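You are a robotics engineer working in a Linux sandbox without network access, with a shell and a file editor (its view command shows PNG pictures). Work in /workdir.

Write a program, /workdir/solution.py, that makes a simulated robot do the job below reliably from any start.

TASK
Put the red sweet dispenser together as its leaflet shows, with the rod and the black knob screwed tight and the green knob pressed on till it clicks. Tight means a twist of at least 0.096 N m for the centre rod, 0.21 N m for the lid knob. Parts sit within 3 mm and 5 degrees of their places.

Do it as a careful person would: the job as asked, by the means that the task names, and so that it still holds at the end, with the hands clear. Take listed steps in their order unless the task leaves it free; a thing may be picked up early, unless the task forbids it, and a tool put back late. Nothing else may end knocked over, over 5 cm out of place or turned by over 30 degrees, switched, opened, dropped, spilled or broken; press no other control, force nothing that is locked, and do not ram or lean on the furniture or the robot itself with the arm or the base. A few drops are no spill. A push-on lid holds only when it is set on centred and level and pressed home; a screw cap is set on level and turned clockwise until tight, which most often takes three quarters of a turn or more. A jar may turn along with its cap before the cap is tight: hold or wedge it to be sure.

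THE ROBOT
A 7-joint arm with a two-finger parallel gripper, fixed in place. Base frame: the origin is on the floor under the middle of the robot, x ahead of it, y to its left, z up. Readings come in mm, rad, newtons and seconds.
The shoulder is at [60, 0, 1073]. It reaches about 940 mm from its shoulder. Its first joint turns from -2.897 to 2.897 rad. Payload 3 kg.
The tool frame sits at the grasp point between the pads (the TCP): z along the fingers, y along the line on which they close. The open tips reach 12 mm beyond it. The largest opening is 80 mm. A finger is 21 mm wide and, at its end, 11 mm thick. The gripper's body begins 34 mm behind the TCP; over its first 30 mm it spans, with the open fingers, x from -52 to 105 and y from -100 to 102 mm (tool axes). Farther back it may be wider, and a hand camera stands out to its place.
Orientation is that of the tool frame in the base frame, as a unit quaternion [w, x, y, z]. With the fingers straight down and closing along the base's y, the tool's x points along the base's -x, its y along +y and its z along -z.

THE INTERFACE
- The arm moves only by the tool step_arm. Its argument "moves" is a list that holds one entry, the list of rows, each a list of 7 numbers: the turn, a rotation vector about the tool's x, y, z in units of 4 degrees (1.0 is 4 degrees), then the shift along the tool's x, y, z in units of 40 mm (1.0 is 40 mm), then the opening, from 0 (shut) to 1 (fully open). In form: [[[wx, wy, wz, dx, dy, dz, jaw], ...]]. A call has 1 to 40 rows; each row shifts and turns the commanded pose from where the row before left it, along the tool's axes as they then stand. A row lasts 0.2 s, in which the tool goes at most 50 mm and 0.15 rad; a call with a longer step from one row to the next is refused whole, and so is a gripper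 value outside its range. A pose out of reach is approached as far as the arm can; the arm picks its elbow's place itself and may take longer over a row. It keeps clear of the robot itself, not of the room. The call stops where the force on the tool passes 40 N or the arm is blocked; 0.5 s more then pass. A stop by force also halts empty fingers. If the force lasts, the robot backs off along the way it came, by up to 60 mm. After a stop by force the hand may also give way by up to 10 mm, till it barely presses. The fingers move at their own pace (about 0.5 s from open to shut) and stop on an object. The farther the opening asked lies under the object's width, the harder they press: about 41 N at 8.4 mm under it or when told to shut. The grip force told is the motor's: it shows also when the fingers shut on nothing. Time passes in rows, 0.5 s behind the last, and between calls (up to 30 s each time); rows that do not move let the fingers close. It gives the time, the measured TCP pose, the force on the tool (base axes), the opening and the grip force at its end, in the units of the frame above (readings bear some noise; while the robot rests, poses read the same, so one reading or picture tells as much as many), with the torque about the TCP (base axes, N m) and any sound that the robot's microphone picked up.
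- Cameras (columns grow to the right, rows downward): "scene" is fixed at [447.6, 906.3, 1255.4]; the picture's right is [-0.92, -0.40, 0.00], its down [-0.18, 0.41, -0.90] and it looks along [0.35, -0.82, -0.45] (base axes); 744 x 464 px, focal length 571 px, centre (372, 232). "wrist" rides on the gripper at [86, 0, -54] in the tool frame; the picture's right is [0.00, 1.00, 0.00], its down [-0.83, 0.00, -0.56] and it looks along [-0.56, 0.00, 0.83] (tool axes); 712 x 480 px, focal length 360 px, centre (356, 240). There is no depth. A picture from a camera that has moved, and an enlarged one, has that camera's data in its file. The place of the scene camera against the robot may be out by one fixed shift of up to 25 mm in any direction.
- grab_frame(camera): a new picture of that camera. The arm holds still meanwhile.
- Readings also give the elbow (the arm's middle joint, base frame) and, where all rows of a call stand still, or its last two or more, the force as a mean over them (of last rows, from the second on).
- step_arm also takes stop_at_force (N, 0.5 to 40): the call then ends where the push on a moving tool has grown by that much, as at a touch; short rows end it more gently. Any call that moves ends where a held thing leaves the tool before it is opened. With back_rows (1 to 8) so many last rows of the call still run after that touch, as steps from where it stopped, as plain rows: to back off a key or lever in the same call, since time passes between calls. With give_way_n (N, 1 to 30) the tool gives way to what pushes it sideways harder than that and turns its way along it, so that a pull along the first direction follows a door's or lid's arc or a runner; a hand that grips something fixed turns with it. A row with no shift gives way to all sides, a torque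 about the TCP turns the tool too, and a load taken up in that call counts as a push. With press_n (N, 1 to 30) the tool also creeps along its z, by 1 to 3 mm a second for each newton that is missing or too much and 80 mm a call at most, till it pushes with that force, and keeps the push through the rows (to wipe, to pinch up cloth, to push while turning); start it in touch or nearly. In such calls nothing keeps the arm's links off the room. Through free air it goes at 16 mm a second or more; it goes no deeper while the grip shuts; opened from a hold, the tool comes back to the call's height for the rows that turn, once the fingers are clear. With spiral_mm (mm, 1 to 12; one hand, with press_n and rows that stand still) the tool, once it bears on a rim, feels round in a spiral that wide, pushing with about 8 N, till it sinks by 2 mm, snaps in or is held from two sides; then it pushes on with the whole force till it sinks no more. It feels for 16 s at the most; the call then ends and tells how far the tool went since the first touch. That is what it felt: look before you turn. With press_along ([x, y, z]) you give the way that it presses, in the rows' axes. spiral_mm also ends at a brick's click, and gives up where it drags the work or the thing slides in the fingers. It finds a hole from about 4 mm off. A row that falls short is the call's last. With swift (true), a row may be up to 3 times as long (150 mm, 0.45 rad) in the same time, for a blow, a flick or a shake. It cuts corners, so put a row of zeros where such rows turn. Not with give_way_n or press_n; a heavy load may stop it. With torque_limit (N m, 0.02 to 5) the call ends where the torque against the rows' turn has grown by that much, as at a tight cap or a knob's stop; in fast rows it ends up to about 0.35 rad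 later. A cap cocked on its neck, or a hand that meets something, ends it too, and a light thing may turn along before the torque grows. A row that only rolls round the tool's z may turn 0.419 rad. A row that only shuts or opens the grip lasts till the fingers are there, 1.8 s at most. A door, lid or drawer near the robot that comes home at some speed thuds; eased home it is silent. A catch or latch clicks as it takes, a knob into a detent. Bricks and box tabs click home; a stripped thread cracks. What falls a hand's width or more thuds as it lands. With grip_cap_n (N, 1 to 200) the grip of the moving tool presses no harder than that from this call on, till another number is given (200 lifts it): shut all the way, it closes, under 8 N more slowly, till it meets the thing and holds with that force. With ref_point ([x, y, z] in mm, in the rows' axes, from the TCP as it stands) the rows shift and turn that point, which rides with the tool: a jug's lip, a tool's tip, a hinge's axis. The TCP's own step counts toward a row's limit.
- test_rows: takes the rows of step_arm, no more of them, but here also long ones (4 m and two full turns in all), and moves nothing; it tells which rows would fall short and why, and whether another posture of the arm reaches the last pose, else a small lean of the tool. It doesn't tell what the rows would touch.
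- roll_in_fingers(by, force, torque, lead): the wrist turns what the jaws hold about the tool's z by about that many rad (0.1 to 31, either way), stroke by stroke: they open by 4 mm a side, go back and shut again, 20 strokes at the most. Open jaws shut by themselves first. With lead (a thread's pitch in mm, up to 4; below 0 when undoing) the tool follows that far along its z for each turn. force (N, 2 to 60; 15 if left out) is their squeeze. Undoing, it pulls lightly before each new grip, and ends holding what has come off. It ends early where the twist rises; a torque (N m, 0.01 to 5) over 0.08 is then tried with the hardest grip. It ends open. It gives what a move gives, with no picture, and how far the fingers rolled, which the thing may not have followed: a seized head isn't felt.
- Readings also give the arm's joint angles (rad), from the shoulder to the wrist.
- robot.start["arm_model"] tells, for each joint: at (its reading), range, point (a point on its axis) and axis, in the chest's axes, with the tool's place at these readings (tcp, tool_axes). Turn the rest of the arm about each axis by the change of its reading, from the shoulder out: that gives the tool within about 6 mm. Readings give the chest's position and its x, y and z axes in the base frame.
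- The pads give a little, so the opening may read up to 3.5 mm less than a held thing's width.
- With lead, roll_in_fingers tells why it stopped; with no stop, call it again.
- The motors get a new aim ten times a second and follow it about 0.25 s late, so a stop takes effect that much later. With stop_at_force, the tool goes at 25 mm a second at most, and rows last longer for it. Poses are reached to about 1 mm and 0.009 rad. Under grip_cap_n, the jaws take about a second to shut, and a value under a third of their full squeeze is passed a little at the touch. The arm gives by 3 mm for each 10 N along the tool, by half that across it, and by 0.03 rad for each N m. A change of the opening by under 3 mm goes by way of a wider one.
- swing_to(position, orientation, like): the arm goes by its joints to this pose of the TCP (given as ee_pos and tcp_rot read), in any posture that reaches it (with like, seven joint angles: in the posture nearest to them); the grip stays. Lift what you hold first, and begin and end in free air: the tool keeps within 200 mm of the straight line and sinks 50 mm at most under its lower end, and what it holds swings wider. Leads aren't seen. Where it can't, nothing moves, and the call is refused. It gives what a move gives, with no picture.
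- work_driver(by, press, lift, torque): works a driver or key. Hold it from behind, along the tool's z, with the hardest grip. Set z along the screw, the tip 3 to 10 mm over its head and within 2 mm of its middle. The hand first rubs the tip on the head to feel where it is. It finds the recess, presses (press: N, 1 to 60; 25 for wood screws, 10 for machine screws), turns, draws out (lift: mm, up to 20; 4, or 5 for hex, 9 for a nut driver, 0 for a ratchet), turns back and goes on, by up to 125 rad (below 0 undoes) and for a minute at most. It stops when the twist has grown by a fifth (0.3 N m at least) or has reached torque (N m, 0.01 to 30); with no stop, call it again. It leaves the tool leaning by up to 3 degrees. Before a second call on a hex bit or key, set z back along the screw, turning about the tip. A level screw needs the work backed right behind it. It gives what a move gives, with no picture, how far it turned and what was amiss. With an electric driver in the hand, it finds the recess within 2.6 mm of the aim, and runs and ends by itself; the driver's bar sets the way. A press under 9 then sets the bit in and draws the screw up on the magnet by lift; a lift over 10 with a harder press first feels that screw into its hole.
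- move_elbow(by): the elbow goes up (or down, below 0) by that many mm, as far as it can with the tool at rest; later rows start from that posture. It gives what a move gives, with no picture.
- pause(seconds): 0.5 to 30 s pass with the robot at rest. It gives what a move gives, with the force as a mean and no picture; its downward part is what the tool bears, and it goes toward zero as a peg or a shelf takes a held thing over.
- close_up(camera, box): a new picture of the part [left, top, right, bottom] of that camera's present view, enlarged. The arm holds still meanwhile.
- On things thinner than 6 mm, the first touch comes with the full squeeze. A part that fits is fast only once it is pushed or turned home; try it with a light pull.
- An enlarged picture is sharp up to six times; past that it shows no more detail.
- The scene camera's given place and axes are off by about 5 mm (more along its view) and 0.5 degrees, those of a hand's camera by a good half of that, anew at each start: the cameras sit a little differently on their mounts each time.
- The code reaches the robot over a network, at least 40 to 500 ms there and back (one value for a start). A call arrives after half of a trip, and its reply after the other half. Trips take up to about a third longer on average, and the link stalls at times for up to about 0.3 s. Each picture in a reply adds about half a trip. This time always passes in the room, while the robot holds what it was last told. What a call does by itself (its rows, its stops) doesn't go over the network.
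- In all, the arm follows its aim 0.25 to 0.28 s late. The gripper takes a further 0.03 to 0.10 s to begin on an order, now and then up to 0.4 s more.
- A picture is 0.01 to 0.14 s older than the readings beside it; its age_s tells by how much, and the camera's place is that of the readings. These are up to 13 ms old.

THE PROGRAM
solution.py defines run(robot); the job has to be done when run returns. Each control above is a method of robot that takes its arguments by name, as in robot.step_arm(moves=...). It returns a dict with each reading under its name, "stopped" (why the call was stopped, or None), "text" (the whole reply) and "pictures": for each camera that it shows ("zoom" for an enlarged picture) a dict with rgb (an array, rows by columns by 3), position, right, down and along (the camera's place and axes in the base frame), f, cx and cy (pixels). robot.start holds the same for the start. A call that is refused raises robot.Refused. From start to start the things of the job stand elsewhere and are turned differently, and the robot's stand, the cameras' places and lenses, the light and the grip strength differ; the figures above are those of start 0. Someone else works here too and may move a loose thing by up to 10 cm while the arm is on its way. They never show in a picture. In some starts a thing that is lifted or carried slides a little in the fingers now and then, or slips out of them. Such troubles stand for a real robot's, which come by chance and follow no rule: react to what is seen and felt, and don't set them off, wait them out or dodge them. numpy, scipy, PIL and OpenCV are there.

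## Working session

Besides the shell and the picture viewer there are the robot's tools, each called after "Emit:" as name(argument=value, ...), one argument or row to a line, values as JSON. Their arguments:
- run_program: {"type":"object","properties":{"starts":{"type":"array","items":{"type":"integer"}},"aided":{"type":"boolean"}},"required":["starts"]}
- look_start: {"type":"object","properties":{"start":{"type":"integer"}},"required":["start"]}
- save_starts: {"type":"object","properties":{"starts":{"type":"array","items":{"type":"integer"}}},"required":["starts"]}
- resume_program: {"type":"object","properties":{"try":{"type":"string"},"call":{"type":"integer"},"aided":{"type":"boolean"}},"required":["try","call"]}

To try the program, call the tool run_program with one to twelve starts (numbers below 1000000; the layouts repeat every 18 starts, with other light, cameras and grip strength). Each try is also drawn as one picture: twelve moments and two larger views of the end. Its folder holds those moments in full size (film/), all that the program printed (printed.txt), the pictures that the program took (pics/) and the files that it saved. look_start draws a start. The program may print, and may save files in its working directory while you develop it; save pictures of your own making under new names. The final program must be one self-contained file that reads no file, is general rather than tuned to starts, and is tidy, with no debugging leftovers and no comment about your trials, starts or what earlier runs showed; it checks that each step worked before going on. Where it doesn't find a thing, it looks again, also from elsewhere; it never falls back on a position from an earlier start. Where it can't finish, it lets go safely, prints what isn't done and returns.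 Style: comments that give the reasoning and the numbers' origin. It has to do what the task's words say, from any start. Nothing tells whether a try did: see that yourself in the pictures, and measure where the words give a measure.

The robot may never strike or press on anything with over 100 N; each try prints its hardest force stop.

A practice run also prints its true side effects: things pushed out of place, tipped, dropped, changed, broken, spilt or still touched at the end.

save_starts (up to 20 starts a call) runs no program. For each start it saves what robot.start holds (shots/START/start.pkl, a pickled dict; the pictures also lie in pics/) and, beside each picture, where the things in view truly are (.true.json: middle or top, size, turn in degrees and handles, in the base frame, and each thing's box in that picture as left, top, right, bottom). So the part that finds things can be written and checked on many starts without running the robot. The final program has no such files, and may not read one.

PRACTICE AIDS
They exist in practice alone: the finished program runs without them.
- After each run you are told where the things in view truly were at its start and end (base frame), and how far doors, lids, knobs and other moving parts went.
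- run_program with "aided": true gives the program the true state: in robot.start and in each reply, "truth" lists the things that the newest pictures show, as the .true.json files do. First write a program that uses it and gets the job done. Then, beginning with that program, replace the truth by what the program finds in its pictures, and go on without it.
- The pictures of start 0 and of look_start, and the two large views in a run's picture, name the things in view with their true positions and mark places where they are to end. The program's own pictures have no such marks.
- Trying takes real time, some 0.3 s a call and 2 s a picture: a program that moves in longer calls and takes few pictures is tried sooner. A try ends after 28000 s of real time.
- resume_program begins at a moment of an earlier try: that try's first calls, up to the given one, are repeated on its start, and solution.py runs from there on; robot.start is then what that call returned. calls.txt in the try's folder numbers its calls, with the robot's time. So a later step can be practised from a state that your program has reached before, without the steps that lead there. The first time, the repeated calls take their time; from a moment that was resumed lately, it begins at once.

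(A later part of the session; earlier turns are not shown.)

```bash
cd /workdir; cat src/f_job.py
```

```text
# ---------------------------------------------------------------- the job

PITCH = 1.25        # both threads are M8
FINGER_ROOM = 9.0   # between each open finger and the part on the way down
HOVER = 50.0        # above the grip: the fingertips are then clear of the tallest stud
CRAMPED = 2.5       # the cost of a grip with only a few mm round both fingers and hand
GIVE = 0.3          # mm for each N along the tool, from the data sheet


def tip_depth(lean):
    """How far below the TCP the fingertips end: they reach 11.5 mm beyond it and 10.5 mm aside."""
    return 11.5 * np.cos(lean) + 10.5 * abs(np.sin(lean))


def raised(tools, by):
    """Tool poses moved upward, but square to the closing line so that the fingers pass the part."""
    tools = np.array(tools)
    closing = tools[..., :3, 1]
    tools[..., :3, 3] += by * unit(UP - closing * closing[..., 2:])
    return tools


class Job(Scene):
    """Picks the parts up one by one and puts them in their places."""

    def __init__(self, arm):
        super().__init__(arm)
        self.missed = []        # tool poses of grips that didn't work
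        self.moved = []         # the parts that have been stood aside

    # ---- choosing grips

    def awkwardness(self, poses, opening, obstacles, rises, least=0.5):
        """For tool poses and those above them: 0 with room all round, infinite with none.

        The hand would like 20 mm of air and the fingers 8 mm; `least` is what they must have.
        """
        poses = np.array(poses)
        points = hand_points(opening)
        body, fingers = points[:len(HAND)], points[len(HAND):]
        around = [o for o in obstacles if o[0] is not TABLE]
        _, _, skew, roll, _ = posture(poses)
        cost = 0.1 * abs(roll) + 4 * skew
        for rise in rises:
            live = np.flatnonzero(np.isfinite(cost))
            if not len(live):
                break
            above = raised(poses[live], rise)
            rooms = np.array([clearance(above, body, obstacles), clearance(above, fingers, around),
                              clearance(above, fingers, [(TABLE, self.places[TABLE])])])
            cramped = (1 - rooms[:2] / [[20], [8]]).clip(0).sum(0) / len(rises)
            cost[live] += np.where(rooms.min(0) > least, 2 * cramped, np.inf)
        return cost

    def best_seating(self, part, grip, least=0.5):
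        """(cost, pose, room for a clockwise stroke) of the part's best turn in its seat."""
        turns = [np.eye(4)] if part.shape is GUARD else spins(10)
        seats = [self.site @ part.seat @ s for s in turns]
        cost = self.awkwardness(np.array(seats) @ grip, part.width + 8, self.things(part.shape),
                                (0, part.entry - part.seat[2, 3] + 8, HOVER, HOVER + 25), least)
        onward = [np.roll(np.isfinite(cost), k) for k in range(1, 31)]
        strokes = np.cumprod(onward, 0).sum(0) * 10 * DEG
        if part.torque:
            # A screw may be let go only once it has caught, so its first stroke should be long.
            cost = np.where(strokes > 2, cost + 0.5 * (300 * DEG - strokes), np.inf)
        return cost.min(), seats[cost.argmin()], strokes[cost.argmin()]

    def free_spots(self, shape):
        """Places on the table and their costs: best are those with room, near the dispenser."""
        spots, chosen = self.table_spots(30), []
        spots = spots[self.inset(spots) > 80]
        room = self.gap(spots + 5 * UP, TABLE, shape) - shape.radius
        cost = (0.1 * length(spots - self.site[:3, 3]) - room.clip(max=70)) / 40
        for k in np.argsort(cost):
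            if room[k] > 0 and len(chosen) < 8 and (length(spots[chosen] - spots[k]) > 50).all():
                chosen.append(k)
        if not chosen:
            raise Setback("the table is too full")
        return spots[chosen], cost[chosen] - cost[chosen[0]]

    def best_parking(self, part, grip, least=0.5):
        """(cost, pose) for putting the part on a free spot of the table.

        It may be let go at under half the slant at which it would tip over. The hand
        can turn it by about a right angle at a time, so what can't be stood up is laid
        on its side, where it can be gripped from its top's end; or at least it is moved.
        """
        shape, obstacles = part.shape, self.things(part.shape)
        spots, spot_costs = self.free_spots(shape)
        for slant in [*np.arange(0, 0.45 * shape.tipping, 12 * DEG),
                      *[90 * DEG, 102 * DEG] * shape.tall, *[np.pi] * stands_on_head(shape)]:
            leaning = [shift(z=2 * (slant > 1)) @ settled(shape, turn(*angle * grip[:3, 1]))
                       for angle in {slant, -slant}]
            attitudes = [spin @ pose for spin in spins(30) for pose in leaning]
            stands = np.array([shift(*spot) @ attitude for spot in spots for attitude in attitudes])
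            cost = (5 * slant + np.repeat(spot_costs, len(attitudes))
                    + self.awkwardness(stands @ grip, part.width + 8, obstacles, (0, HOVER), least))
            if np.isfinite(cost.min()):
                break
        live = np.flatnonzero(np.isfinite(cost))
        if len(live) and 1 < slant < 3:
            lying = [nearest_rest(shape, stand, self.site[2, 3]) for stand in stands[live]]
            regrips = [self.awkwardness([self.grip_at(part, pose, yaw, lean) for pose in lying],
                                        part.width + 2 * FINGER_ROOM, obstacles, (0, HOVER))
                       for yaw, lean in ((0, 45 * DEG), (np.pi, -45 * DEG))]
            cost[live] += np.min(regrips, 0).clip(max=5)
        return cost.min(), stands[cost.argmin()]

    def grip_at(self, part, pose, yaw, lean, roll=0.0, offset=(0, 0, 0)):
        """A tool pose on the part. It leans about the line on which the fingers close.

        A round grip allows any such lean. The drum's axis is kept on the side
        where the hand bulges less, and a rod that lies is held near its middle.
        """
        if tilt(pose) > 135 * DEG:
            pose = flipped(part.shape, pose)
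        floor = ROD.middle[2] - 12 if part.shape is ROD and tilt(pose) > 45 * DEG else part.floor
        height = floor + 1.5 + tip_depth(lean)
        tool = (pose @ turn(z=yaw) @ shift(*offset) @ shift(0, part.wall, height)
                @ hand(0, lean) @ turn(x=roll))
        # On a part that lies, the fingertips are drawn back from the table, by 8 mm at most.
        lowest = tool[2, 3] + 11.5 * tool[2, 2] - 10.5 * abs(tool[2, 0])
        return shift(z=np.clip(self.site[2, 3] + 2 - lowest, 0, 8)) @ tool

    def regret(self, tools):
        """The cost of trying again what has failed."""
        def alike(a, b):
            return apart(a, b) < 20 and length(rotvec(inverse(a) @ b)) < 0.4

        return np.array([2.0 * sum(alike(tool, old) for old in self.missed) for tool in tools])

    def choose_grip(self, part, pose, ending):
        """(cost, tool pose) of the grip that best suits where the part is and where it goes.

        ending rates a grip at the far end: best_seating or best_parking.
        """
        # A screw is started by turning the hand round it, which needs a nearly upright hand.
        screwing = part.torque and ending == self.best_seating
        # The guard is heavier on one side. Off the closing line, that weight would spin it round.
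        yaws = np.arange(0, 360, 10) * DEG
        lopsided = 2 * abs(np.cos(yaws)) * (part.shape is GUARD)
        best = (np.inf, None)
        for lean in sorted(np.arange(-90, 91, 5) * DEG, key=abs):
            leaning = abs(lean) * (5 if screwing else 1.5)
            if leaning > best[0] or abs(lean) > tilt(pose) + (11 if screwing else 61) * DEG:
                break
            tools = [self.grip_at(part, pose, yaw, lean) for yaw in yaws]
            cost = leaning + lopsided + self.regret(tools) + self.awkwardness(
                tools, part.width + 2 * FINGER_ROOM, self.things(part.shape), (0, 20, HOVER))
            # Only the guard isn't round, so that it matters where round it the grip is.
            for k in np.argsort(cost)[:len(cost) if part.shape is GUARD else 1]:
                if cost[k] < best[0]:
                    total = cost[k] + ending(part, inverse(pose) @ tools[k])[0]
                    best = min(best, (total, tools[k]), key=lambda b: b[0])
        LOG("grip", part.name, ending.__name__, round(best[0], 2), best[1] is not None and polar(best[1]) / (DEG, 1, 1, DEG, DEG, DEG))
        return best

    def cramped_grip(self, part, pose):
        """(room, tool pose, opening) of the grip with most room on a part that is hemmed in.

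        A low part may be gripped high, a little askew, and off centre, so that the
        closing fingers drag it along; 7 mm of it stay between the pads.
        """
        low = part.shape.middle[2] < 20
        spare = min(2 * part.shape.middle[2] - part.floor - 8.5, 9)
        # Yaw, lean, roll, and the offsets along the pads, along the closing line and upward.
        limits = np.array([np.inf, 45 * DEG + np.arcsin(length(pose[:2, 2]).clip(max=1)),
                           15 * DEG * low, 5, min(18, 36 - part.width / 2) * low, spare])
        obstacles = [(other, place) for other, place in self.things(part.shape, TABLE)
                     if other.distance(carry(inverse(place), pose[:3, 3])) < 250]
        random = np.random.default_rng(len(self.missed))

        def opening(x):
            return part.width + 2 * abs(x[4]) + 8 + 20 * abs(x[2])

        def rated(x):
            x = x.clip(-limits, limits)
            x[5] = np.clip(x[5], 0, max(spare - part.width / 2 * abs(x[2]), 0))
            tool, points = self.grip_at(part, pose, *x[:3], x[3:]), hand_points(opening(x))
            way_down = [raised(tool, rise) for rise in (0, 20, HOVER)]
            room = min(clearance(way_down, points, obstacles).min(),
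                       clearance([tool], points, [(TABLE, self.places[TABLE])])[0] + 3)
            merit = min(room, 8) - length(x[2:] * (4, 0.1, 0.04, 0.1)) - self.regret([tool])[0]
            return merit, room, x, tool

        sizes = np.r_[np.pi, limits[1:]]
        found = [rated(random.uniform(-1, 1, 6) * sizes) for _ in range(600)]
        for scale in (0.3, 0.25, 0.2, 0.15, 0.1, 0.07):
            found = sorted(found, key=lambda f: -f[0])[:20]
            found += [rated(f[2] + scale * random.normal(size=6) * sizes * (0.2, 0.5, 1, 1, 1, 1))
                      for f in found for _ in range(10)]
        _, room, x, tool = max(found, key=lambda f: f[0])
        LOG("cramped", part.name, round(room, 1), x / (DEG, DEG, DEG, 1, 1, 1), polar(tool) / (DEG, 1, 1, DEG, DEG, DEG))
        return room, tool, opening(x)

    def choose_push(self, part, pose):
        """(tool pose, shift) of the push with shut fingers that gains the part most room, or None.

        It is pushed through its middle, and squarely if it lies, so that it goes about straight.
        """
        shape, others = part.shape, self.things(part.shape)
        hull, middle = carry(pose, shape.hull), carry(pose, shape.middle)
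        floor = hull[:, 2].min()
        if floor > self.site[2, 3] + BOARD_TOP + 3:     # from higher up it would fall
            return None
        best, best_gain = None, 0.0
        for spin in spins(90 if 45 * DEG < tilt(pose) < 135 * DEG else 20):
            course = turn(z=np.arctan2(pose[1, 2], pose[0, 2])) @ spin
            way = course[:3, 0]
            steps = np.arange(0, 101, 10)[:, None] * way
            gaps = self.gap(hull + steps[:, None] + UP, TABLE, shape).min(1)
            # What counts is the room at the height of the hand's body, up to half its length.
            rooms = self.gap(middle + steps + 60 * UP, TABLE, shape).clip(max=110)
            if rooms.max() - rooms[0] < best_gain:
                continue
            behind = shift(*middle[:2], floor + 2.5) @ course @ shift(((hull - middle) @ way).min())
            sides = list(itertools.product(range(0, 360, 90), (0, -20, 20), range(-30, 61, 15),
                                           (16, 24, 32)))
            tools = np.array([behind @ shift(-back, 0, tip_depth(lean * DEG))
                              @ hand((side + askew) * DEG, lean * DEG)
                              for side, askew, lean, back in sides])
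            backs = np.array(sides)[:, 3]
            cost = (self.awkwardness(tools, 0, self.things(), (0, 20, HOVER))
                    + abs(np.array(sides)) @ (0, 0.05, 0.01, 0.03))
            for step, gap, room in zip(steps, gaps, rooms):
                live = np.flatnonzero(np.isfinite(cost))
                if not len(live) or gap < min(gaps[0], 3) - 1.5 or self.inset(middle + step) < 50:
                    break
                # The fingers stand about 12 mm behind the part once they touch it.
                moves = step + (backs[live, None] - 12) * way
                ends = [shift(*move) @ tool for move, tool in zip(moves, tools[live])]
                cost[live] = np.maximum(cost[live], self.awkwardness(ends, 0, others, (0, HOVER)))
                k = cost[live].argmin()
                gain = room - rooms[0] - 3 * cost[live[k]]
                if gain > best_gain:
                    best, best_gain = (tools[live[k]], moves[k]), gain
        LOG("push", part.name, round(best_gain, 1), best and (polar(best[0]) / (DEG, 1, 1, DEG, DEG, DEG), best[1] @ self.site[:3, :3]))
        return best

    # ---- holding

    def holds(self, part):
        """The pads give by up to 3.5 mm; shut on nothing they read 0."""
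        return max(part.width - 4.5, 0.8) < self.arm.width < part.width + 3

    def last_look(self, part):
        """Where the part is now, in case it was moved while the arm was on its way."""
        shape, pose, hiders = part.shape, self.places[part.shape], self.hiders(part.shape)
        views = [self.arm.look(carry(pose, shape.middle), shape.radius + 15)]
        if unhidden(carry(pose, shape.hull), views[0].eye, hiders).mean() < 0.5:
            LOG("last look hidden")
            return pose
        seen = best_match(shape, [pose], views, grid(6, 0.5), 0.5, hiders)[1]
        seen = fit(shape, seen, views, spread(shape, sliding(seen) / 2), hiders, (1, 0.8, 0.6, 0.6))
        score = match(shape, seen, views, slack=0.6, hiders=hiders)[0]
        SNAP(self, "last look", part, views, seen)
        LOG("last look", round(score, 2), show(inverse(pose) @ seen)[[0, 1, 5]], TRUE(part, seen))
        # A part that has toppled matches less well; an empty place scores under 0.3.
        if score < (0.38 if tilt(pose) > 6 * DEG else part.sure):
            raise Setback("it isn't where it was")
        return seen

    def take_hold(self, part, tool, opening=None):
        """Grips the part with the tool at this pose."""
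        arm, shape = self.arm, part.shape
        grip = inverse(self.places[shape]) @ tool
        self.missed.append(tool)        # until it has worked
        self.go(raised(tool, HOVER))
        pose = self.places[shape] = self.last_look(part)
< truncated lines 270-410 >
...foot()[2]

    def ease(self, part):
        """Takes the push off."""
        self.move(part, [shift(z=GIVE * max(self.arm.force[2], 0)) @ self.arm.aim], 1)

    def find_snag(self, part):
        """Lifts the part off what it bears on; returns the level direction from its axis to that.

        The place follows from how the force and the torque on the tool change.
        """
        arm = self.arm
        self.press(part, 3.5, 6)
        tool, foot = arm.pose[:3, 3], carry(arm.pose, self.load[1][:3, 3])
        force, moment = arm.force, np.array(arm.reply["moment"])
        self.move(part, [shift(z=4) @ arm.aim], 2, rest=3)
        force, moment = force - arm.force, 1000 * (moment - arm.reply["moment"])
        snag = tool + np.cross(force, moment) / max(force @ force, 1)
        snag += force * (foot - snag)[2] / max(force[2], 1)
        LOG("  snag", force, (self.site[:3, :3].T @ (snag - foot)).round(), self.foot())
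        return unit((self.site[:3, :3].T @ (snag - foot))[:2])

    def is_down(self, part):
        return self.foot()[2] < part.seat[2, 3] + 1.8

    def slide_on(self, part):
        """For the parts that chamfers guide over the post or the rod."""
        depth = part.seat[2, 3]
        self.centre(part, part.seat[:2, 3])
        self.lower(part, depth - 2, 1.5, 5)
        for options in ({}, {}, {"spiral_mm": 3}):
            if part.shape is GUARD and self.foot()[2] < depth + 5:
                self.clear_keys(part)
            if not self.is_down(part):
                self.press(part, 8, 12, **options)
        return self.is_down(part)

    def clear_keys(self, part):
        """Turns the guard off a key that it rests on.

        The two keys are 3 mm high and leave it 4 degrees of play each way.
        """
        for _ in range(4):
            if not self.is_down(part):
                side = np.sign(self.find_snag(part)[1])
                axis = shift(*carry(self.arm.pose, self.load[1][:3, 3]))
                turned = axis @ turn(z=side * 4 * DEG) @ inverse(axis) @ self.arm.aim
                self.move(part, [turned], 2, 0.02)
                self.lower(part, part.seat[2, 3] - 2, 0.8, 4)

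    def sink_drum(self, part):
        """Its recess has half a mm of play and no chamfer: a ring of places is tried round it.

        Once it is well inside, it settles level by itself when it is let go.
        """
        depth = part.seat[2, 3]
        ring = [0.9 * np.array([np.cos(a), np.sin(a)]) for a in np.arange(5) * 144 * DEG]
        for place in [(0, 0)] + ring:
            self.centre(part, place)
            if self.lower(part, depth - 2, 0.6, 3) < depth + 4:
                if not self.is_down(part):
                    self.press(part, 6, 8)
                return True
        return False

    def stand_cup(self, part):
        """The chute overhangs its place by 1.5 mm, so it goes down that far in front."""
        place, depth = part.seat[:2, 3], part.seat[2, 3]
        self.centre(part, place - (1.5, 0))
        if self.lower(part, depth + 1, 1, 4) < depth + 3:
            back = shift(*self.site[:3, :2] @ (place - self.foot()[:2]))
            self.move(part, [back @ self.arm.aim], 1, stop_at_force=3)
            self.lower(part, depth - 2, 0.6, 3)
        return self.is_down(part)

    def snap_on(self, part):
        """Presses till the click and no harder, since a hard push also pries it sideways."""
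        arm = self.arm
        arm.heard = ""
        self.centre(part, part.seat[:2, 3])
        self.lower(part, part.seat[2, 3] - 3, 0.8, 5)
        for force, options in [(8, {}), (12, {"spiral_mm": 3}), (20, {})]:
            if "snap" not in arm.heard:
                self.press(part, force, 8, **options)
        return "snap" in arm.heard.split("pop")[-1]

    def start_thread(self, part, stroke):
        """Turns the part onto its stud in one stroke, then tries it with a light pull."""
        arm = self.arm
        self.centre(part, part.seat[:2, 3])
        self.lower(part, part.thread - 4, 0.8, 4)
        if self.press(part, 4, 6) > part.thread + 2.5:      # it stands on the stud's end
            if self.press(part, 5, 8, spiral_mm=3) > part.thread + 2.5:
                return False
        axis = shift(*carry(arm.pose, self.load[1][:3, 3]))
        stroke = min(stroke, ROLL_LIMITS[1] - 0.3 - arm.reply["joint angles"][6])
        turned = [axis @ shift(z=-PITCH * a / 2 / np.pi) @ turn(z=-a) @ inverse(axis) @ arm.aim
                  for a in np.linspace(0, stroke, 38)[1:]]
        self.move(part, turned, turn_step=0.145, press_n=4, press_along=(-arm.aim[2, :3]).tolist())
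        LOG("  stroke", stroke, self.foot(), arm.force, arm.reply["stopped"], arm.reply["moment"])
        self.ease(part)
        start = arm.aim
        fast = not self.move(part, [shift(z=5) @ start], 0.4, stop_at_force=3)
        LOG("  pull", self.foot(), arm.force, fast)
        if fast:
            self.move(part, [start], 1)
        return fast

    def tighten(self, part):
        """Rolls the started part in the upright hand till the twist is reached."""
        arm = self.arm
        axis = carry(inverse(self.site) @ arm.pose, self.load[1][:3, 3])
        arm.grip(part.width + 12)
        self.places[part.shape], self.load = self.site @ shift(*axis), None
        arm.follow([self.site @ shift(*axis + (part.floor + 13) * UP)
                    @ hand(heading(inverse(self.site) @ arm.aim @ DOWN))], 2)
        for _ in range(6):
            arm.take(arm.robot.roll_in_fingers(by=31, force=15, torque=part.torque, lead=PITCH))
            arm.jaw = arm.width / 80
            LOG("  roll", show(inverse(self.site) @ arm.pose @ DOWN), arm.reply["stopped"], EXTRA(arm.reply), arm.reply["time"])
            if "rose to the torque" in (arm.reply["stopped"] or ""):
                return
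            if arm.width < part.width / 2:
                raise Setback("it fell off its thread")
        raise Setback("it doesn't get tight")

    def insert(self, part):
        """Puts the held part in, lifting it off and looking anew where it doesn't go."""
        way_in = {DRUM: self.sink_drum, GREEN_KNOB: self.snap_on, CUP: self.stand_cup}
        for attempt in range(3):
            if attempt:
                self.check_load(part)
                self.recover_dispenser()
            stroke = self.bring(part)
            if part.torque:
                if self.start_thread(part, stroke):
                    return self.tighten(part)
            elif way_in.get(part.shape, self.slide_on)(part):
                return self.ease(part)
            LOG("  AGAIN")
            if not self.lift(part, part.entry + 10 - self.foot()[2]):   # it has caught after all
                return self.tighten(part) if part.torque else None
        raise Setback("it doesn't go in")

    def is_seated(self, part):
        """Looks, if need be from other sides, whether the part sits in its place.

        2.5 mm and 4.5 degrees are what the task allows, less the pictures' own error.
        """
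        shape = part.shape
        self.places[shape] = self.site @ part.seat
        views = [self.arm.look()]
        for attempt in range(2):
            if attempt:
                self.recover_dispenser()
                views.append(self.look_at(shape, self.site @ part.seat, views, margin=60))
            else:
                self.track_dispenser(views)
            seat, hiders = self.site @ part.seat, self.hiders(shape)
            SNAP(self, "seated", part, views, seat)
            pose = fit(shape, seat, views, spread(shape, FREE / 2), hiders,
                       (3, 2, 1.5, 1, 0.8, 0.6))
            score = match(shape, pose, views, slack=0.7, hiders=hiders)[0]
            LOG("seated", part.name, round(score, 2), show(inverse(seat) @ pose), TRUE(part, pose), self.arm.reply["time"])
            rise = (carry(pose, shape.hull) - carry(seat, shape.hull))[:, 2]
            if (score > part.sure + 0.1 and apart(pose, seat) < 2.5 and abs(rise).max() < 3
                    and length(rotvec(inverse(seat) @ pose)) < 4.5 * DEG):
                del self.places[shape]
                return True
        return False

    # ---- the steps

    def free_hand(self, part):
        """Brings the hand back to free air, empty."""
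        arm = self.arm
        if self.load and self.holds(part):
            return self.set_down(part)
        if self.load:       # what slipped out is sought below the hand: in its seat or on the table
            pose, seat = arm.pose @ self.load[1], self.site @ part.seat
            if length((pose - seat)[:2, 3]) > 15:
                seat = nearest_rest(part.shape, pose, self.site[2, 3])
            self.places[part.shape], self.load = seat, None
        if self.room() < 10:
            self.release(part)

    def push_clear(self, part, tool, move):
        """Pushes the part over the table; it takes 2 N at most, and the dispenser four times that."""
        arm, shape = self.arm, part.shape
        self.go(raised(tool, HOVER))
        self.last_look(part)
        arm.grip(0)
        if arm.follow([raised(tool, 25), tool], 4, stop_at_force=4):
            arm.follow([shift(*move) @ tool], 4, stop_at_force=4)
            gone = (arm.pose - tool)[:3, 3] @ move / (move @ move)
            self.places[shape] = shift(*gone * move) @ self.places[shape]
            LOG("  pushed", gone, arm.force, arm.reply["stopped"])
            arm.follow([shift(*-3 * unit(move)) @ arm.aim], 4)
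        arm.follow([raised(arm.aim, HOVER)], 5, stop_at_force=8)

    def move_aside(self, part):
        """Stands the part upright on a free spot, or at least brings it nearer to that."""
        pose = self.places[part.shape]
        cost, tool = self.choose_grip(part, pose, self.best_parking)
        # Any grip on a part that lies costs more, for the hand's lean and for the second grip.
        if cost < CRAMPED + 4 * tilt(pose) + 6 * (tilt(pose) > 1):
            self.take_hold(part, tool)
        else:
            room, tool, opening = self.cramped_grip(part, pose)
            if room < 2 and (push := self.choose_push(part, pose)):
                self.push_clear(part, *push)
                raise Setback("it was hemmed in")
            if room < -1:
                raise Setback("no grip suits it")
            self.take_hold(part, tool, opening)
        if not self.lift(part, 40):
            self.release(part)
            raise Setback("it doesn't come up")
        self.set_down(part)
        self.moved.append(part)

    def put_in(self, part):
        """Fits one part. If it leans, lies or is hard to get at, it is stood elsewhere first."""
        pose, cost, tool = self.locate(part), np.inf, None
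        if tilt(pose) < 6 * DEG:
            cost, tool = self.choose_grip(part, pose, self.best_seating)
        if tool is None or cost > CRAMPED + 1 + 2 * self.moved.count(part):
            self.move_aside(part)
            raise Setback("it can't be gripped as its seat needs")
        self.take_hold(part, tool)
        if self.lift(part, 40):
            self.insert(part)
        elif part.torque and length(self.foot()[:2]) < 3:       # it is on its thread already
            self.tighten(part)
        self.release(part)
        if not self.is_seated(part):
            raise Setback("it isn't in its place")
        self.fitted.append(part)

    def shut_in(self, part):
        """Whether the dispenser, once it is tall, may keep the hand from the part."""
        if part.shape not in self.places:
            return True
        before = PARTS[:PARTS.index(part)]
        then = Job(self.arm)
        then.fitted = before
        then.places = {shape: pose for shape, pose in self.places.items()
                       if all(shape is not p.shape for p in before)}
        pose = self.places[part.shape]
        # Its radius, 59 mm, the reach of the forearm's plate, 135 mm, and some air come to 220 mm.
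        return (apart(pose, self.site) < 220
                and then.choose_grip(part, pose, then.best_parking)[0] > CRAMPED)

    def fetch_out(self, part):
        self.locate(part)
        if self.shut_in(part):
            self.move_aside(part)

    def persist(self, step, part, attempts):
        """Does the step; after a setback it frees the hand and begins anew from what it sees."""
        for _ in range(attempts):
            try:
                if self.load:
                    self.free_hand(part)
                return step(part)
            except Setback as setback:
                LOG("SETBACK", part.name, setback, self.arm.width, show(inverse(self.site) @ self.arm.pose)[:3], self.arm.reply["time"])
                print(f"Setback with the {part.name}: {setback}.")
                with suppress(Setback):
                    self.free_hand(part)
        raise Setback(f"{attempts} setbacks with the {part.name}")

    def look_round(self):
        """Finds the dispenser, the furniture and the loose things, if need be all over again."""
        for _ in range(3):
            try:
                first = self.find_dispenser()
                self.find_furniture([first])
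                self.measure_dispenser()
                views = [first] + self.survey()
                self.find_furniture(views)
                LOG("furniture", show(inverse(self.site) @ self.places[TABLE]), LEAFLET in self.places and show(inverse(self.site) @ self.places[LEAFLET]))
                return self.note_all(views)
            except Setback as setback:
                LOG("SETBACK looking round", setback)
                trouble, self.arm.error[:] = setback, 0
                self.withdraw()
        raise trouble

    def work(self):
        """The whole job, in the leaflet's order."""
        self.look_round()
        for k, part in enumerate(PARTS):
            if part.shape is ROD:       # from here on the dispenser is tall
                for later in filter(self.shut_in, PARTS[k + 1:]):
                    # Should this fail, the part gets another chance in its turn.
                    with suppress(Setback):
                        self.persist(self.fetch_out, later, 3)
            self.persist(self.put_in, part, 10)

    def withdraw(self):
        """Ends with the hand empty and well clear."""
        for part in PARTS:
            if self.load and self.load[0] is part.shape:
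                # With no place for it, it is let down onto whatever is below.
                self.arm.follow([shift(z=-300) @ self.arm.aim], 4, stop_at_force=3)
                self.release(part)
        if BASE in self.places:
            with suppress(Setback):
                self.go(overview(bearing(self.site[:3, 3])))


def run(robot):
    job = Job(Arm(robot))
    try:
        job.work()
        print("The dispenser is put together.")
    except (Setback, robot.Refused) as trouble:
        print(f"Not done: {', '.join(p.name for p in PARTS if p not in job.fitted)} ({trouble}).")
    job.withdraw()
```

```bash
cd /workdir; cat src/c_arm.py src/d_plan.py
```

```text
# ---------------------------------------------------------------- moving

def partway(a, b, share):
    return shift(*(b[:3, 3] - a[:3, 3]) * share) @ a @ turn(*rotvec(inverse(a) @ b) * share)


def between(a, b, step, turn_step):
    """Poses on the straight way from a to b, without a."""
    count = max(1, int(np.ceil(max(apart(a, b) / step,
                                   length(rotvec(inverse(a) @ b)) / turn_step))))
    return [partway(a, b, k / count) for k in range(1, count + 1)]


class Linkage:
    """The arm model of robot.start, to foresee the way of a swing."""

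    def __init__(self, start):
        model = start["arm_model"]
        self.at, self.axes = np.array(model["at"]), np.array(model["axis"])
        self.points = np.array(model["point"]) + start["chest position"]
        self.tool = frame(np.add(model["tcp"], start["chest position"]),
                          np.transpose(model["tool_axes"]))

    def forward(self, angles):
        """The tool's pose, and its shift and turn for each rad of each joint."""
        pose, axes, points = np.eye(4), [], []
        for point, axis, angle in zip(self.points, self.axes, angles - self.at):
            pose = pose @ shift(*point) @ turn(*axis * angle) @ shift(*-point)
            axes.append(pose[:3, :3] @ axis)
            points.append(carry(pose, point))
        pose = pose @ self.tool
        return pose, np.hstack([np.cross(axes, pose[:3, 3] - points), axes]).T

    def nearest(self, goal, like):
        """The joint angles nearest to `like` that bring the tool to the goal."""
        angles, weights = like, np.array([1, 1, 1, 200, 200, 200])      # 200 mm: the hand's length
        for _ in range(30):
            pose, slopes = self.forward(angles)
            slopes = weights[:, None] * slopes
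            miss = weights * np.r_[(goal - pose)[:3, 3], rotvec(goal @ inverse(pose))]
            step = np.linalg.solve(slopes.T @ slopes + np.eye(7),
                                   slopes.T @ miss + 0.5 * (like - angles))
            angles = angles + step / max(1, 4 * length(step))
        return angles

    def sway(self, start, end):
        """How far the hand leaves its way while the joints go evenly from start to end."""
        first, last = self.forward(start)[0], self.forward(end)[0]
        marks = [(0, 0, 0), (100, 0, -60), (0, 100, -60), (0, -100, -60), (0, 0, -200)]
        straight = unpolar((polar(first) + polar(last)) / 2)
        halfway = self.forward((start + end) / 2)[0]
        return length(carry(halfway, marks) - carry(straight, marks)).max()


class Arm:
    """The robot's controls in terms of poses.

    Rows go on from the commanded pose, which the robot doesn't tell. The tool
    sticks up to 1 mm to either side of it, so `aim` averages the readings.
    """

    def __init__(self, robot):
        self.robot, self.linkage = robot, Linkage(robot.start)
        self.error = np.zeros(6)        # of the hand camera on its mount
        self.offset = np.zeros(3)       # of the pose readings against the camera's places
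        self.heard = ""
        self.take(robot.start)
        self.jaw = 0.0 if robot.start["grip_force"] > 5 else min(self.width / 80, 1.0)

    def take(self, reply, goal=None):
        """Notes a reply; goal is the commanded pose where that is known."""
        w, x, y, z = reply["tcp_rot"]
        self.pose = frame(reply["ee_pos"] + self.offset,
                          Rotation.from_quat([x, y, z, w]).as_matrix())
        self.reply, self.width = reply, reply["grip_width"]
        self.force = np.array(reply.get("mean force", reply["force"]))
        self.heard += "".join(text for text in reply["text"].splitlines()
                              if text.startswith("heard"))
        if goal is None:
            self.aim, self.samples = self.pose, 0
        else:
            self.samples += 1
            self.aim = partway(goal, self.pose, max(1 / self.samples, 0.25))
        return reply

    def rows(self, poses):
        changes = [inverse(a) @ b for a, b in zip([self.aim] + poses, poses)]
        return [np.r_[rotvec(c) / (4 * DEG), c[:3, 3] / 40, self.jaw].tolist() for c in changes]

    def follow(self, poses, step=40.0, turn_step=0.13, rest=0, **options):
        """Goes through these poses, then rests for some rows; tells whether it got there.

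        A row may be 50 mm and 0.15 rad long, and a call may have 40 of them.
        """
        poses = [p for a, b in zip([self.aim] + poses, poses)
                 for p in between(a, b, step, turn_step)]
        poses += poses[-1:] * rest
        while poses:
            now, poses = poses[:40], poses[40:]
            reply = self.robot.step_arm(moves=[self.rows(now)], **options)
            whole = not reply["stopped"] and "out of reach" not in reply["text"]
            self.take(reply, now[-1] if whole and "press_n" not in options else None)
            if not whole:
                return False
        return True

    def swing_to(self, pose, room):
        """Goes to the pose by the joints, unless the hand would stray farther than room."""
        now = np.array(self.reply["joint angles"])
        for like in (joints(pose), now):
            angles = self.linkage.nearest(pose, like)
            if self.linkage.sway(now, angles) < room:
                x, y, z, w = Rotation.from_matrix(pose[:3, :3]).as_quat()
                try:
                    reply = self.robot.swing_to(position=(pose[:3, 3] - self.offset).tolist(),
                                                orientation=[w, x, y, z], like=angles.tolist())
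                except self.robot.Refused:
                    LOG("  swing refused", polar(pose), angles)
                    continue
                self.take(reply, None if reply["stopped"] else pose)
                if abs(angles - reply["joint angles"]).max() > 0.1: LOG("  joints differ", angles, reply["joint angles"])  #D
                if reply["stopped"]:
                    raise Setback(reply["stopped"])
                return True
            LOG("  sway", round(self.linkage.sway(now, angles)), round(room), now, angles)
        return False

    def grip(self, opening):
        self.jaw = float(np.clip(opening / 80, 0, 1))
        self.follow([self.aim])

    def look(self, point=None, radius=0.0):
        """A picture of the hand camera, enlarged to the ball round point if there is one."""
        if point is None:
            picture = self.robot.grab_frame(camera="wrist")["pictures"]["wrist"]
        else:
            lens = self.robot.start["pictures"]["wrist"]
            size = np.array(lens["rgb"].shape[1::-1])
            *across, depth = carry(inverse(self.pose @ MOUNT @ nudge(self.error)), point)
            scale = lens["f"] / max(depth, 1)
            half = size / 2 * np.clip(2 * radius * scale / size[1], 1 / 6, 1)
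            middle = np.clip(np.array(across) * scale + size / 2, half, size - half)
            box = np.rint(np.r_[middle - half, middle + half]).astype(int).tolist()
            picture = self.robot.close_up(camera="wrist", box=box)["pictures"]["zoom"]
        view = View(picture, self.error, self.width)
        # Everything is measured by the camera, so its idea of the tool's place counts.
        change = view.tool[:3, 3] - self.pose[:3, 3]
        self.offset = self.offset + change
        self.aim, self.pose = shift(*change) @ self.aim, view.tool
        return view


# ---------------------------------------------------------------- planning

SHOULDER = np.array([60.0, 0.0, 1073.0])
# From the arm model of robot.start: shoulder to elbow, elbow to wrist, the
# wrist's offset from the tool's axis, and the TCP's distance from that offset.
UPPER_ARM, FOREARM, WRIST_OFFSET, HAND_LENGTH = 326.6, 392.8, 88.0, 207.0
ROLL_LIMITS = (-3.648, 2.077)       # the last joint; 0 has the camera on the robot's side
ROLL_MIDDLE = sum(ROLL_LIMITS) / 2


def dot(a, b):
    return (a * b).sum(-1, keepdims=True)


def posture(poses):
    """For tool poses: elbow, wrist, skew, last joint's angle, and strain.

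    The elbow is taken to stay up. The wrist's place depends on the forearm's
    direction, and that on the wrist's place; a few rounds settle both. Skew is
    the sideways lean of a nearly straight wrist, for which the forearm has to
    spin. Strain is 1 at the end of the arm's range and 0 a safe margin before it.
    """
    x, z = poses[:, :3, 0], poses[:, :3, 2]
    wrist = flange = poses[:, :3, 3] - HAND_LENGTH * z
    for _ in range(4):
        span = length(wrist - SHOULDER)[:, None]
        out = unit((wrist - SHOULDER) * (1, 1, 0))
        rise = np.arcsin((wrist - SHOULDER)[:, 2:] / span)
        lift, drop = (np.arccos(np.clip((a * a + span * span - b * b) / (2 * a * span), -1, 1))
                      for a, b in ((UPPER_ARM, FOREARM), (FOREARM, UPPER_ARM)))
        elbow = SHOULDER + UPPER_ARM * (out * np.cos(rise + lift) + UP * np.sin(rise + lift))
        pitch = rise - drop - 12.1 * DEG        # the forearm is cranked at the elbow
        side = np.cross(UP, out)
        hinge = np.cross(out * np.cos(pitch) + UP * np.sin(pitch), z)
        bend = dot(hinge, side)
        # With a straight wrist the hinge is undefined, and the elbow gives way instead.
        offset = unit(np.cross(z, hinge * np.tanh(bend / 0.1) + 0.05 * side))
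        wrist = flange - WRIST_OFFSET * offset
    roll = np.arctan2(dot(np.cross(x, offset), z), -dot(x, offset))[:, 0]
    roll = ROLL_MIDDLE + wrap(roll - ROLL_MIDDLE)
    span, bend, sideways = span[:, 0], bend[:, 0], abs(dot(z, side))[:, 0]
    strain = 1 - np.min([(UPPER_ARM + FOREARM - span) / 11, (span - 200) / 40, (bend + 0.55) / 0.15,
                         np.maximum(bend / 0.25, (0.22 - sideways) / 0.1),
                         (roll - ROLL_LIMITS[0]) / 0.25, (ROLL_LIMITS[1] - roll) / 0.25], 0)
    return elbow, wrist, sideways * (bend < 0.2), roll, strain


def joints(pose):
    """Rough joint angles of the elbow-up posture; 14.6 and 26.7 degrees are the links' cranks."""
    elbow, wrist, _, roll, _ = (values[0] for values in posture(pose[None]))
    out, upper = unit((wrist - SHOULDER) * (1, 1, 0)), unit(elbow - SHOULDER)
    lift = np.arctan2(upper @ out, upper[2]) - 14.6 * DEG
    bend = np.arccos(upper @ unit(wrist - elbow)) + 26.7 * DEG
    lean = np.arctan2(pose[:3, 2] @ out, -pose[2, 2])
    return np.array([bearing(wrist), lift, 0, bend, 0, np.pi - lift - bend - lean, roll])


def skin(low, high, step, gap):
    """Points on the faces of a box, each with the gap that it has to keep."""
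    axes = [np.linspace(a, b, int(np.ceil((b - a) / step)) + 1) for a, b in zip(low, high)]
    points = np.stack(np.meshgrid(*axes), -1).reshape(-1, 3)
    points = points[((points == low) | (points == high)).any(1)]
    return np.c_[points, np.full(len(points), gap)]


# The hand in the tool frame, from the data sheet, pictures and touch: its body, the camera
# and the plug on its side as boxes; then as balls the body's round bulge, the camera's
# bracket and the last links.
HAND = np.vstack(
    [skin((-32, -102, -97), (32, 102, -37), 17, 3), skin((79, -14, -82), (109, 14, -49), 16, 3),
     skin((-32, -104, -150), (32, 104, -100), 35, 8),
     [(0, -53, -84, 55), (0, -27, -84, 54), (0, 0, -86, 54), (0, 27, -81, 54), (0, 53, -76, 55)],
     [(x, 0, -100 + 0.4 * (x - 30), 22) for x in (45, 60, 75)],
     [(42, -42, -125, 42), (0, 0, -125, 55), (0, 0, -150, 60), (0, 0, -180, 65), (0, 0, -215, 68),
      (0, 0, -250, 68)]])
# The forearm as balls: share of the way from wrist to elbow, offset to the left, radius.
# Near the wrist it runs as a plate on the left side.
FOREARM_BALLS = np.array([(t, 0, 75) for t in np.linspace(0, 1, 8)]
                         + [(t, 80, 55) for t in (0, 0.12, 0.24, 0.36)])
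# One finger from its pad's face outward: the tip, and the stem, which is twice as thick.
FINGER = np.vstack([skin((-10.5, 0, -3), (10.5, 12, 11), 11, 0),
                    skin((-10.5, 4, -25), (10.5, 24, -3), 11, 0)])


def hand_points(opening):
    """The hand with its fingers at this opening."""
    finger = FINGER + (0, opening / 2, 0, 0)
    return np.vstack([HAND, finger, finger * (1, -1, 1, 1)])


def clearance(poses, points, obstacles, most_strain=0.0):
    """For each tool pose, how near (mm) the points on the tool and the forearm come to anything.

    Out of reach counts as infinitely deep inside.
    """
    poses = np.array(poses)
    elbow, wrist, _, _, strain = posture(poses)
    nearest, reached = np.full(len(poses), -np.inf), strain < most_strain
    poses, elbow, wrist = poses[reached], elbow[reached, None], wrist[reached, None]
    placed = points[:, :3] @ poses[:, :3, :3].transpose(0, 2, 1) + poses[:, None, :3, 3]
    left = unit(np.cross(poses[:, None, :3, 3] - wrist, poses[:, None, :3, 2]))
    forearm = wrist + FOREARM_BALLS[:, :1] * (elbow - wrist) + FOREARM_BALLS[:, 1:2] * left
    placed = np.hstack([placed, forearm])
    gaps = np.r_[points[:, 3], FOREARM_BALLS[:, 2]]
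    nearest[reached] = np.min([(shape.distance(carry(inverse(pose), placed)) - gaps).min(1)
                               for shape, pose in obstacles], 0)
    return nearest


def bearing(point):
    return np.arctan2(point[1] - SHOULDER[1], point[0] - SHOULDER[0])


def polar(pose):
    """Bearing, radius and height about the shoulder, and yaw (unwrapped), pitch and roll."""
    point = pose[:3, 3]
    yaw, pitch, roll = Rotation.from_matrix((pose @ DOWN)[:3, :3]).as_euler("ZYX")
    yaw = wrap(yaw - bearing(point) + ROLL_MIDDLE) - ROLL_MIDDLE
    return np.array([bearing(point), length((point - SHOULDER)[:2]), point[2], yaw, pitch, roll])


def unpolar(values):
    angle, radius, height, yaw, pitch, roll = values
    return (shift(*SHOULDER[:2]) @ turn(z=angle) @ shift(radius, 0, height) @ turn(z=yaw)
            @ turn(y=pitch) @ turn(x=roll) @ DOWN)


def hops(corners):
    """The way through these polar corners as short hops, each a list of poses 20 mm apart.

    A hop by the joints bulges by about 6 mm over 130 mm of reach or height, and
    hardly at all in bearing and yaw.
    """
    found = []
    for p, q in zip(corners, corners[1:]):
        count = int(np.ceil(length((q - p) * (150, 1, 1, 50, 250, 250)) / 130))
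        travel = length((q - p) * (max(p[1], q[1]), 1, 1, 170, 250, 250))
        steps = int(np.ceil(travel / 20 / max(count, 1)))
        found += [[unpolar(p + (q - p) * (k + (i + 1) / steps) / count) for i in range(steps)]
                  for k in range(count)]
    return found


ROOM = 20.0     # the air that the hand keeps round itself where it can


def strain_allowed(pose):
    """On the way a part of the margin may be used up, and as much as the arm uses already."""
    return max(posture(pose[None])[4][0], 0) + 0.3


def ways_between(a, b):
    """Lists of polar corners from a to b: straight, then ever higher, then with a step aside.

    Going round the shoulder keeps a way in reach and the last joint inside its range.
    """
    ways = []
    for rise, radius in itertools.product((0, 30, 60, 100, 150, 220), (1e3, 680, 560, 500, 440)):
        ups = [np.r_[p[:2], max(a[2], b[2]) + rise, p[3:]] for p in (a, b)]
        ins = [np.r_[p[0], min(p[1], radius), p[2:]] for p in ups]
        if radius < max(a[1], b[1]):
            ways += [[ups[0], *ins, ups[1]], ins]
        elif radius == 1e3:
            ways.append(ups)
    # Where a lean would fold the wrist too far on the way, the hand goes upright in between.
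    ways += [[p * (1, 1, 1, 1, 0, 0) for p in way] for way in ways]
    for step in itertools.product((-0.1, 0.1, -0.25, 0.25), (0, -100), (0, 60)):
        ways.append([p + np.r_[step, 0, 0, 0] for p in (a, b)])
    return [[a, *way, b] for way in [[]] + ways]


def open_route(start, goal, points, obstacles, dislike):
    """Hops from start to goal, each with its least clearance, or None.

    dislike rates places of the TCP in mm of room that are worth giving up to avoid them.
    """
    strain, ends = strain_allowed(start), np.array([start, goal])
    at_ends = clearance(ends, points, obstacles, strain)[:, None]
    if not np.isfinite(at_ends).all():
        return None
    best, best_shortfall = None, np.inf
    for way in map(hops, ways_between(polar(start), polar(goal))):
        if not way:
            return []
        poses = np.vstack(way)
        # Near the two ends there can't be more room than they have themselves.
        away = length(poses[:, :3, 3] - ends[:, None, :3, 3])
        wanted = (at_ends - 2 + 0.2 * away).min(0).clip(max=ROOM)
        needed = (at_ends.clip(0, 3) - 4 + 0.04 * away
                  + (at_ends + 0.3 * away).clip(max=0)).min(0).clip(max=3)
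        found = clearance(poses, points, obstacles, strain)
        shortfall = (max((wanted - found).max(), 0)
                     + max(dislike(poses[:, :3, 3]).max() - dislike(ends[:, :3, 3]).max() - 1.5, 0))
        if shortfall < best_shortfall and (found > needed).all():
            least = np.minimum(found, np.r_[at_ends[0], found[:-1]])
            least = np.minimum.reduceat(least, np.cumsum([0] + [len(hop) for hop in way[:-1]]))
            best, best_shortfall = list(zip(way, least)), shortfall
            if shortfall <= 0:
                break
    return best


def way_out(pose, points, obstacles):
    """Small shifts from a cramped pose to one with room: each frees the hand most, or lifts it."""
    steps = np.array([s for s in itertools.product((-6, 0, 6), (-6, 0, 6), (0, 6)) if any(s)])
    strain = strain_allowed(pose)
    poses, room = [pose], clearance([pose], points, obstacles, strain)[0]
    while room < ROOM and len(poses) < 40:
        onward = [shift(*step) @ poses[-1] for step in steps]
        found = clearance(onward, points, obstacles, strain)
        k = np.argmax(found + 0.1 * steps[:, 2])
        if found[k] < min(room, 2) - 0.2:
            break
        poses.append(onward[k])
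        room = found[k]
    return poses


def route(start, goal, points, obstacles, dislike):
    """As open_route; where that finds none, the hand first works free of what hems in its ends."""
    way = open_route(start, goal, points, obstacles, dislike)
    if way is None:
        out, back = (way_out(end, points, obstacles) for end in (start, goal))
        way = open_route(out[-1], back[-1], points, obstacles, dislike)
        if way is not None:
            return [(out, 0)] + way + [(back[::-1], 0)]
    return way
```

```bash
cd /workdir; sed -n 268,412p src/f_job.py
```

```text
        self.go(raised(tool, HOVER))
        pose = self.places[shape] = self.last_look(part)
        arm.grip(opening or part.width + 2 * FINGER_ROOM)
        arm.follow([raised(pose @ grip, 25), pose @ grip], 4, stop_at_force=5)
        if apart(arm.pose, pose @ grip) > 3:
            LOG("  met", show(inverse(pose @ grip) @ arm.pose), arm.force)
            raise Setback("the fingers met something")
        arm.grip(0)
        LOG("gripped", arm.width, arm.reply["grip_force"], arm.force, show(inverse(pose @ grip) @ arm.pose))
        if not self.holds(part):
            raise Setback("the fingers didn't shut on it")
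        self.missed.pop()
        # The pads square and centre what they grip.
        held = inverse(arm.pose) @ pose
        point = carry(held, grip[2, 3] * UP)
        squared = swing(held[:3, 2], unit(held[:3, 2] * (1, 0, 1)))
        self.load = (shape, shift(point[0], -part.wall, point[2]) @ squared @ shift(*-point) @ held)
        del self.places[shape]
        self.check_load(part, lifted=False)

    def lift(self, part, height):
        """Tells whether the part came up. None weighs 3 N, and 11 N would lift the dispenser."""
        start = self.arm.aim
        free = self.move(part, [shift(z=height) @ start], 4, stop_at_force=6)
        if not free:
            self.move(part, [start], 2, stop_at_force=6)
        return free

    def check_load(self, part, lifted=True):
        """Looks whether the part has slid in the fingers; returns the picture."""
        arm, shape = self.arm, part.shape
        if not self.holds(part):
            raise Setback("it slipped out of the fingers")
        hiders = self.hiders(shape, BASE, *(p.shape for p in self.fitted))
        view = arm.look(carry(arm.pose @ self.load[1], shape.middle), shape.radius + 60)
        pose = arm.pose @ self.load[1]
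        SNAP(self, "load", part, [view], pose)
        # Between two pads it can only shift along them and pivot, and mostly it just sinks.
        # One picture shows depth poorly, so the wider a guess is, the better it has to fit.
        shifts = grid(15, 1, arm.pose[:3, 0], arm.pose[:3, 2])
        sunk = -np.arange(16)[:, None] * UP
        pivots = [arm.pose @ turn(y=a * DEG) @ self.load[1] for a in range(-30, 31, 2)]
        guesses = [(0.07, [pose], sunk[:1]),
                   (0.13, [pose], shifts[lifted | (abs(shifts[:, 2]) < 1.5)])]
        if lifted:
            guesses += [(0.08, [pose], sunk), (0.13, pivots, sunk), (0.18, pivots, shifts)]
        best = max(match(shape, pose, [view], slack=0.4, hiders=hiders)[0], part.sure - 0.1)
        scores, was = [best], self.load[1]  #D
        for handicap, poses, tried in guesses:
            guess = best_match(shape, poses, [view], tried, 0.6, hiders)[1]
            for _ in range(2):
                guess = fit(shape, guess, [view], spread(shape, FREE / 2), hiders,
                            (1.5, 1.2, 1, 0.8, 0.6))
            score = match(shape, guess, [view], slack=0.4, hiders=hiders)[0]
            if score - handicap > best:
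                best, self.load = score - handicap, (shape, inverse(arm.pose) @ guess)
            scores.append(score)  #D
        LOG("  in hand", np.array(scores), show(self.load[1] @ inverse(was)).round(1), TRUE(part, arm.pose @ self.load[1], arm.pose), "SLID" * int(was is not self.load[1]))
        return view

    def release(self, part):
        """Opens just enough for the narrow well, and draws the hand up."""
        arm = self.arm
        if self.load:
            self.places[part.shape], self.load = arm.pose @ self.load[1], None
        if arm.width < part.width + 5:
            arm.grip(part.width + 8)
        arm.follow([raised(arm.aim, HOVER)], 5, stop_at_force=8)
        if clearance([arm.aim], hand_points(80), self.things(), np.inf)[0] > 0:
            arm.grip(80)

    def set_down(self, part):
        """Puts the held part on the table, to be gripped anew."""
        self.check_load(part)
        grip = inverse(self.load[1])
        cost, stand = self.best_parking(part, grip, least=-1.5)
        if not np.isfinite(cost):
            raise Setback("there is no place to put it down")
        self.go(shift(z=30) @ stand @ grip)
        self.check_load(part)
        self.move(part, [shift(z=5) @ stand @ inverse(self.load[1])], 4, stop_at_force=4)
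        self.move(part, [shift(z=-10) @ self.arm.aim], 0.8, stop_at_force=2.5)
        LOG("  set down", show(inverse(self.site) @ self.arm.pose @ self.load[1]), self.arm.force)
        self.ease(part)
        self.release(part)
        self.places[part.shape] = nearest_rest(part.shape, stand, self.site[2, 3])

    # ---- putting in

    def foot(self):
        """The held part's foot, in the dispenser's frame."""
        return carry(inverse(self.site) @ self.arm.pose, self.load[1][:3, 3])

    def move(self, part, poses, *steps, **options):
        """Follows poses with the part in the hand; tells whether nothing stopped it."""
        whole = self.arm.follow(poses, *steps, **options)
        if not self.holds(part):
            raise Setback("it slipped out of the fingers")
        return whole

    def bring(self, part):
        """Holds the part just over its seat, level and centred; returns the room for a stroke."""
        # The cup waits a little in front of its place, clear of the chute.
        hover = shift(*(-6 if part.shape is CUP else 0) * self.site[:3, 0]
                      + (part.entry - part.seat[2, 3] + 18) * UP)
        doubted = False
        for _ in range(6):
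            held, site = self.load[1], self.site
            # The hand's model has margins of 1 mm and more, which a slide may use up.
            cost, seat, stroke = self.best_seating(part, inverse(held), least=-1)
            if not np.isfinite(cost):
                raise Setback("it can't be put in as it is held")
            self.go(hover @ seat @ inverse(held))
            if not self.track_dispenser([self.check_load(part)]) and not doubted:
                self.recover_dispenser()
                doubted = True
            elif self.load[1] is held and apart(self.site, site) < 2:
                return stroke
        raise Setback("it keeps sliding in the fingers")

    def centre(self, part, place):
        """Brings the foot over this place, 2 mm above the entry.

        Only by shifts: a turn, however small, would leave the hand up to half a degree off.
        """
        for height in (4, 3, 2):
            miss = np.r_[place, part.entry + height] - self.foot()
            self.move(part, [shift(*self.site[:3, :3] @ miss) @ self.arm.aim], 2, stop_at_force=5)
            LOG("  centred", self.foot())

    def lower(self, part, height, step, force):
        """Lowers the foot to this height, or till it bears on something; returns its height."""
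        goal = shift(z=height - self.foot()[2]) @ self.arm.aim
        self.move(part, [goal], step, stop_at_force=force)
        LOG("  lowered", self.foot(), self.arm.force, bool(self.arm.reply["stopped"]))
        return self.foot()[2]

    def press(self, part, force, rows, **options):
        """Pushes straight down, however the hand leans; returns the foot's height."""
        self.move(part, [self.arm.aim], rest=rows, press_n=force,
                  press_along=(-self.arm.aim[2, :3]).tolist(), **options)
        LOG("  press", force, options, self.foot(), self.arm.force, self.arm.reply["moment"], self.arm.reply["stopped"], EXTRA(self.arm.reply))
        return self.foot()[2]

    def ease(self, part):
```

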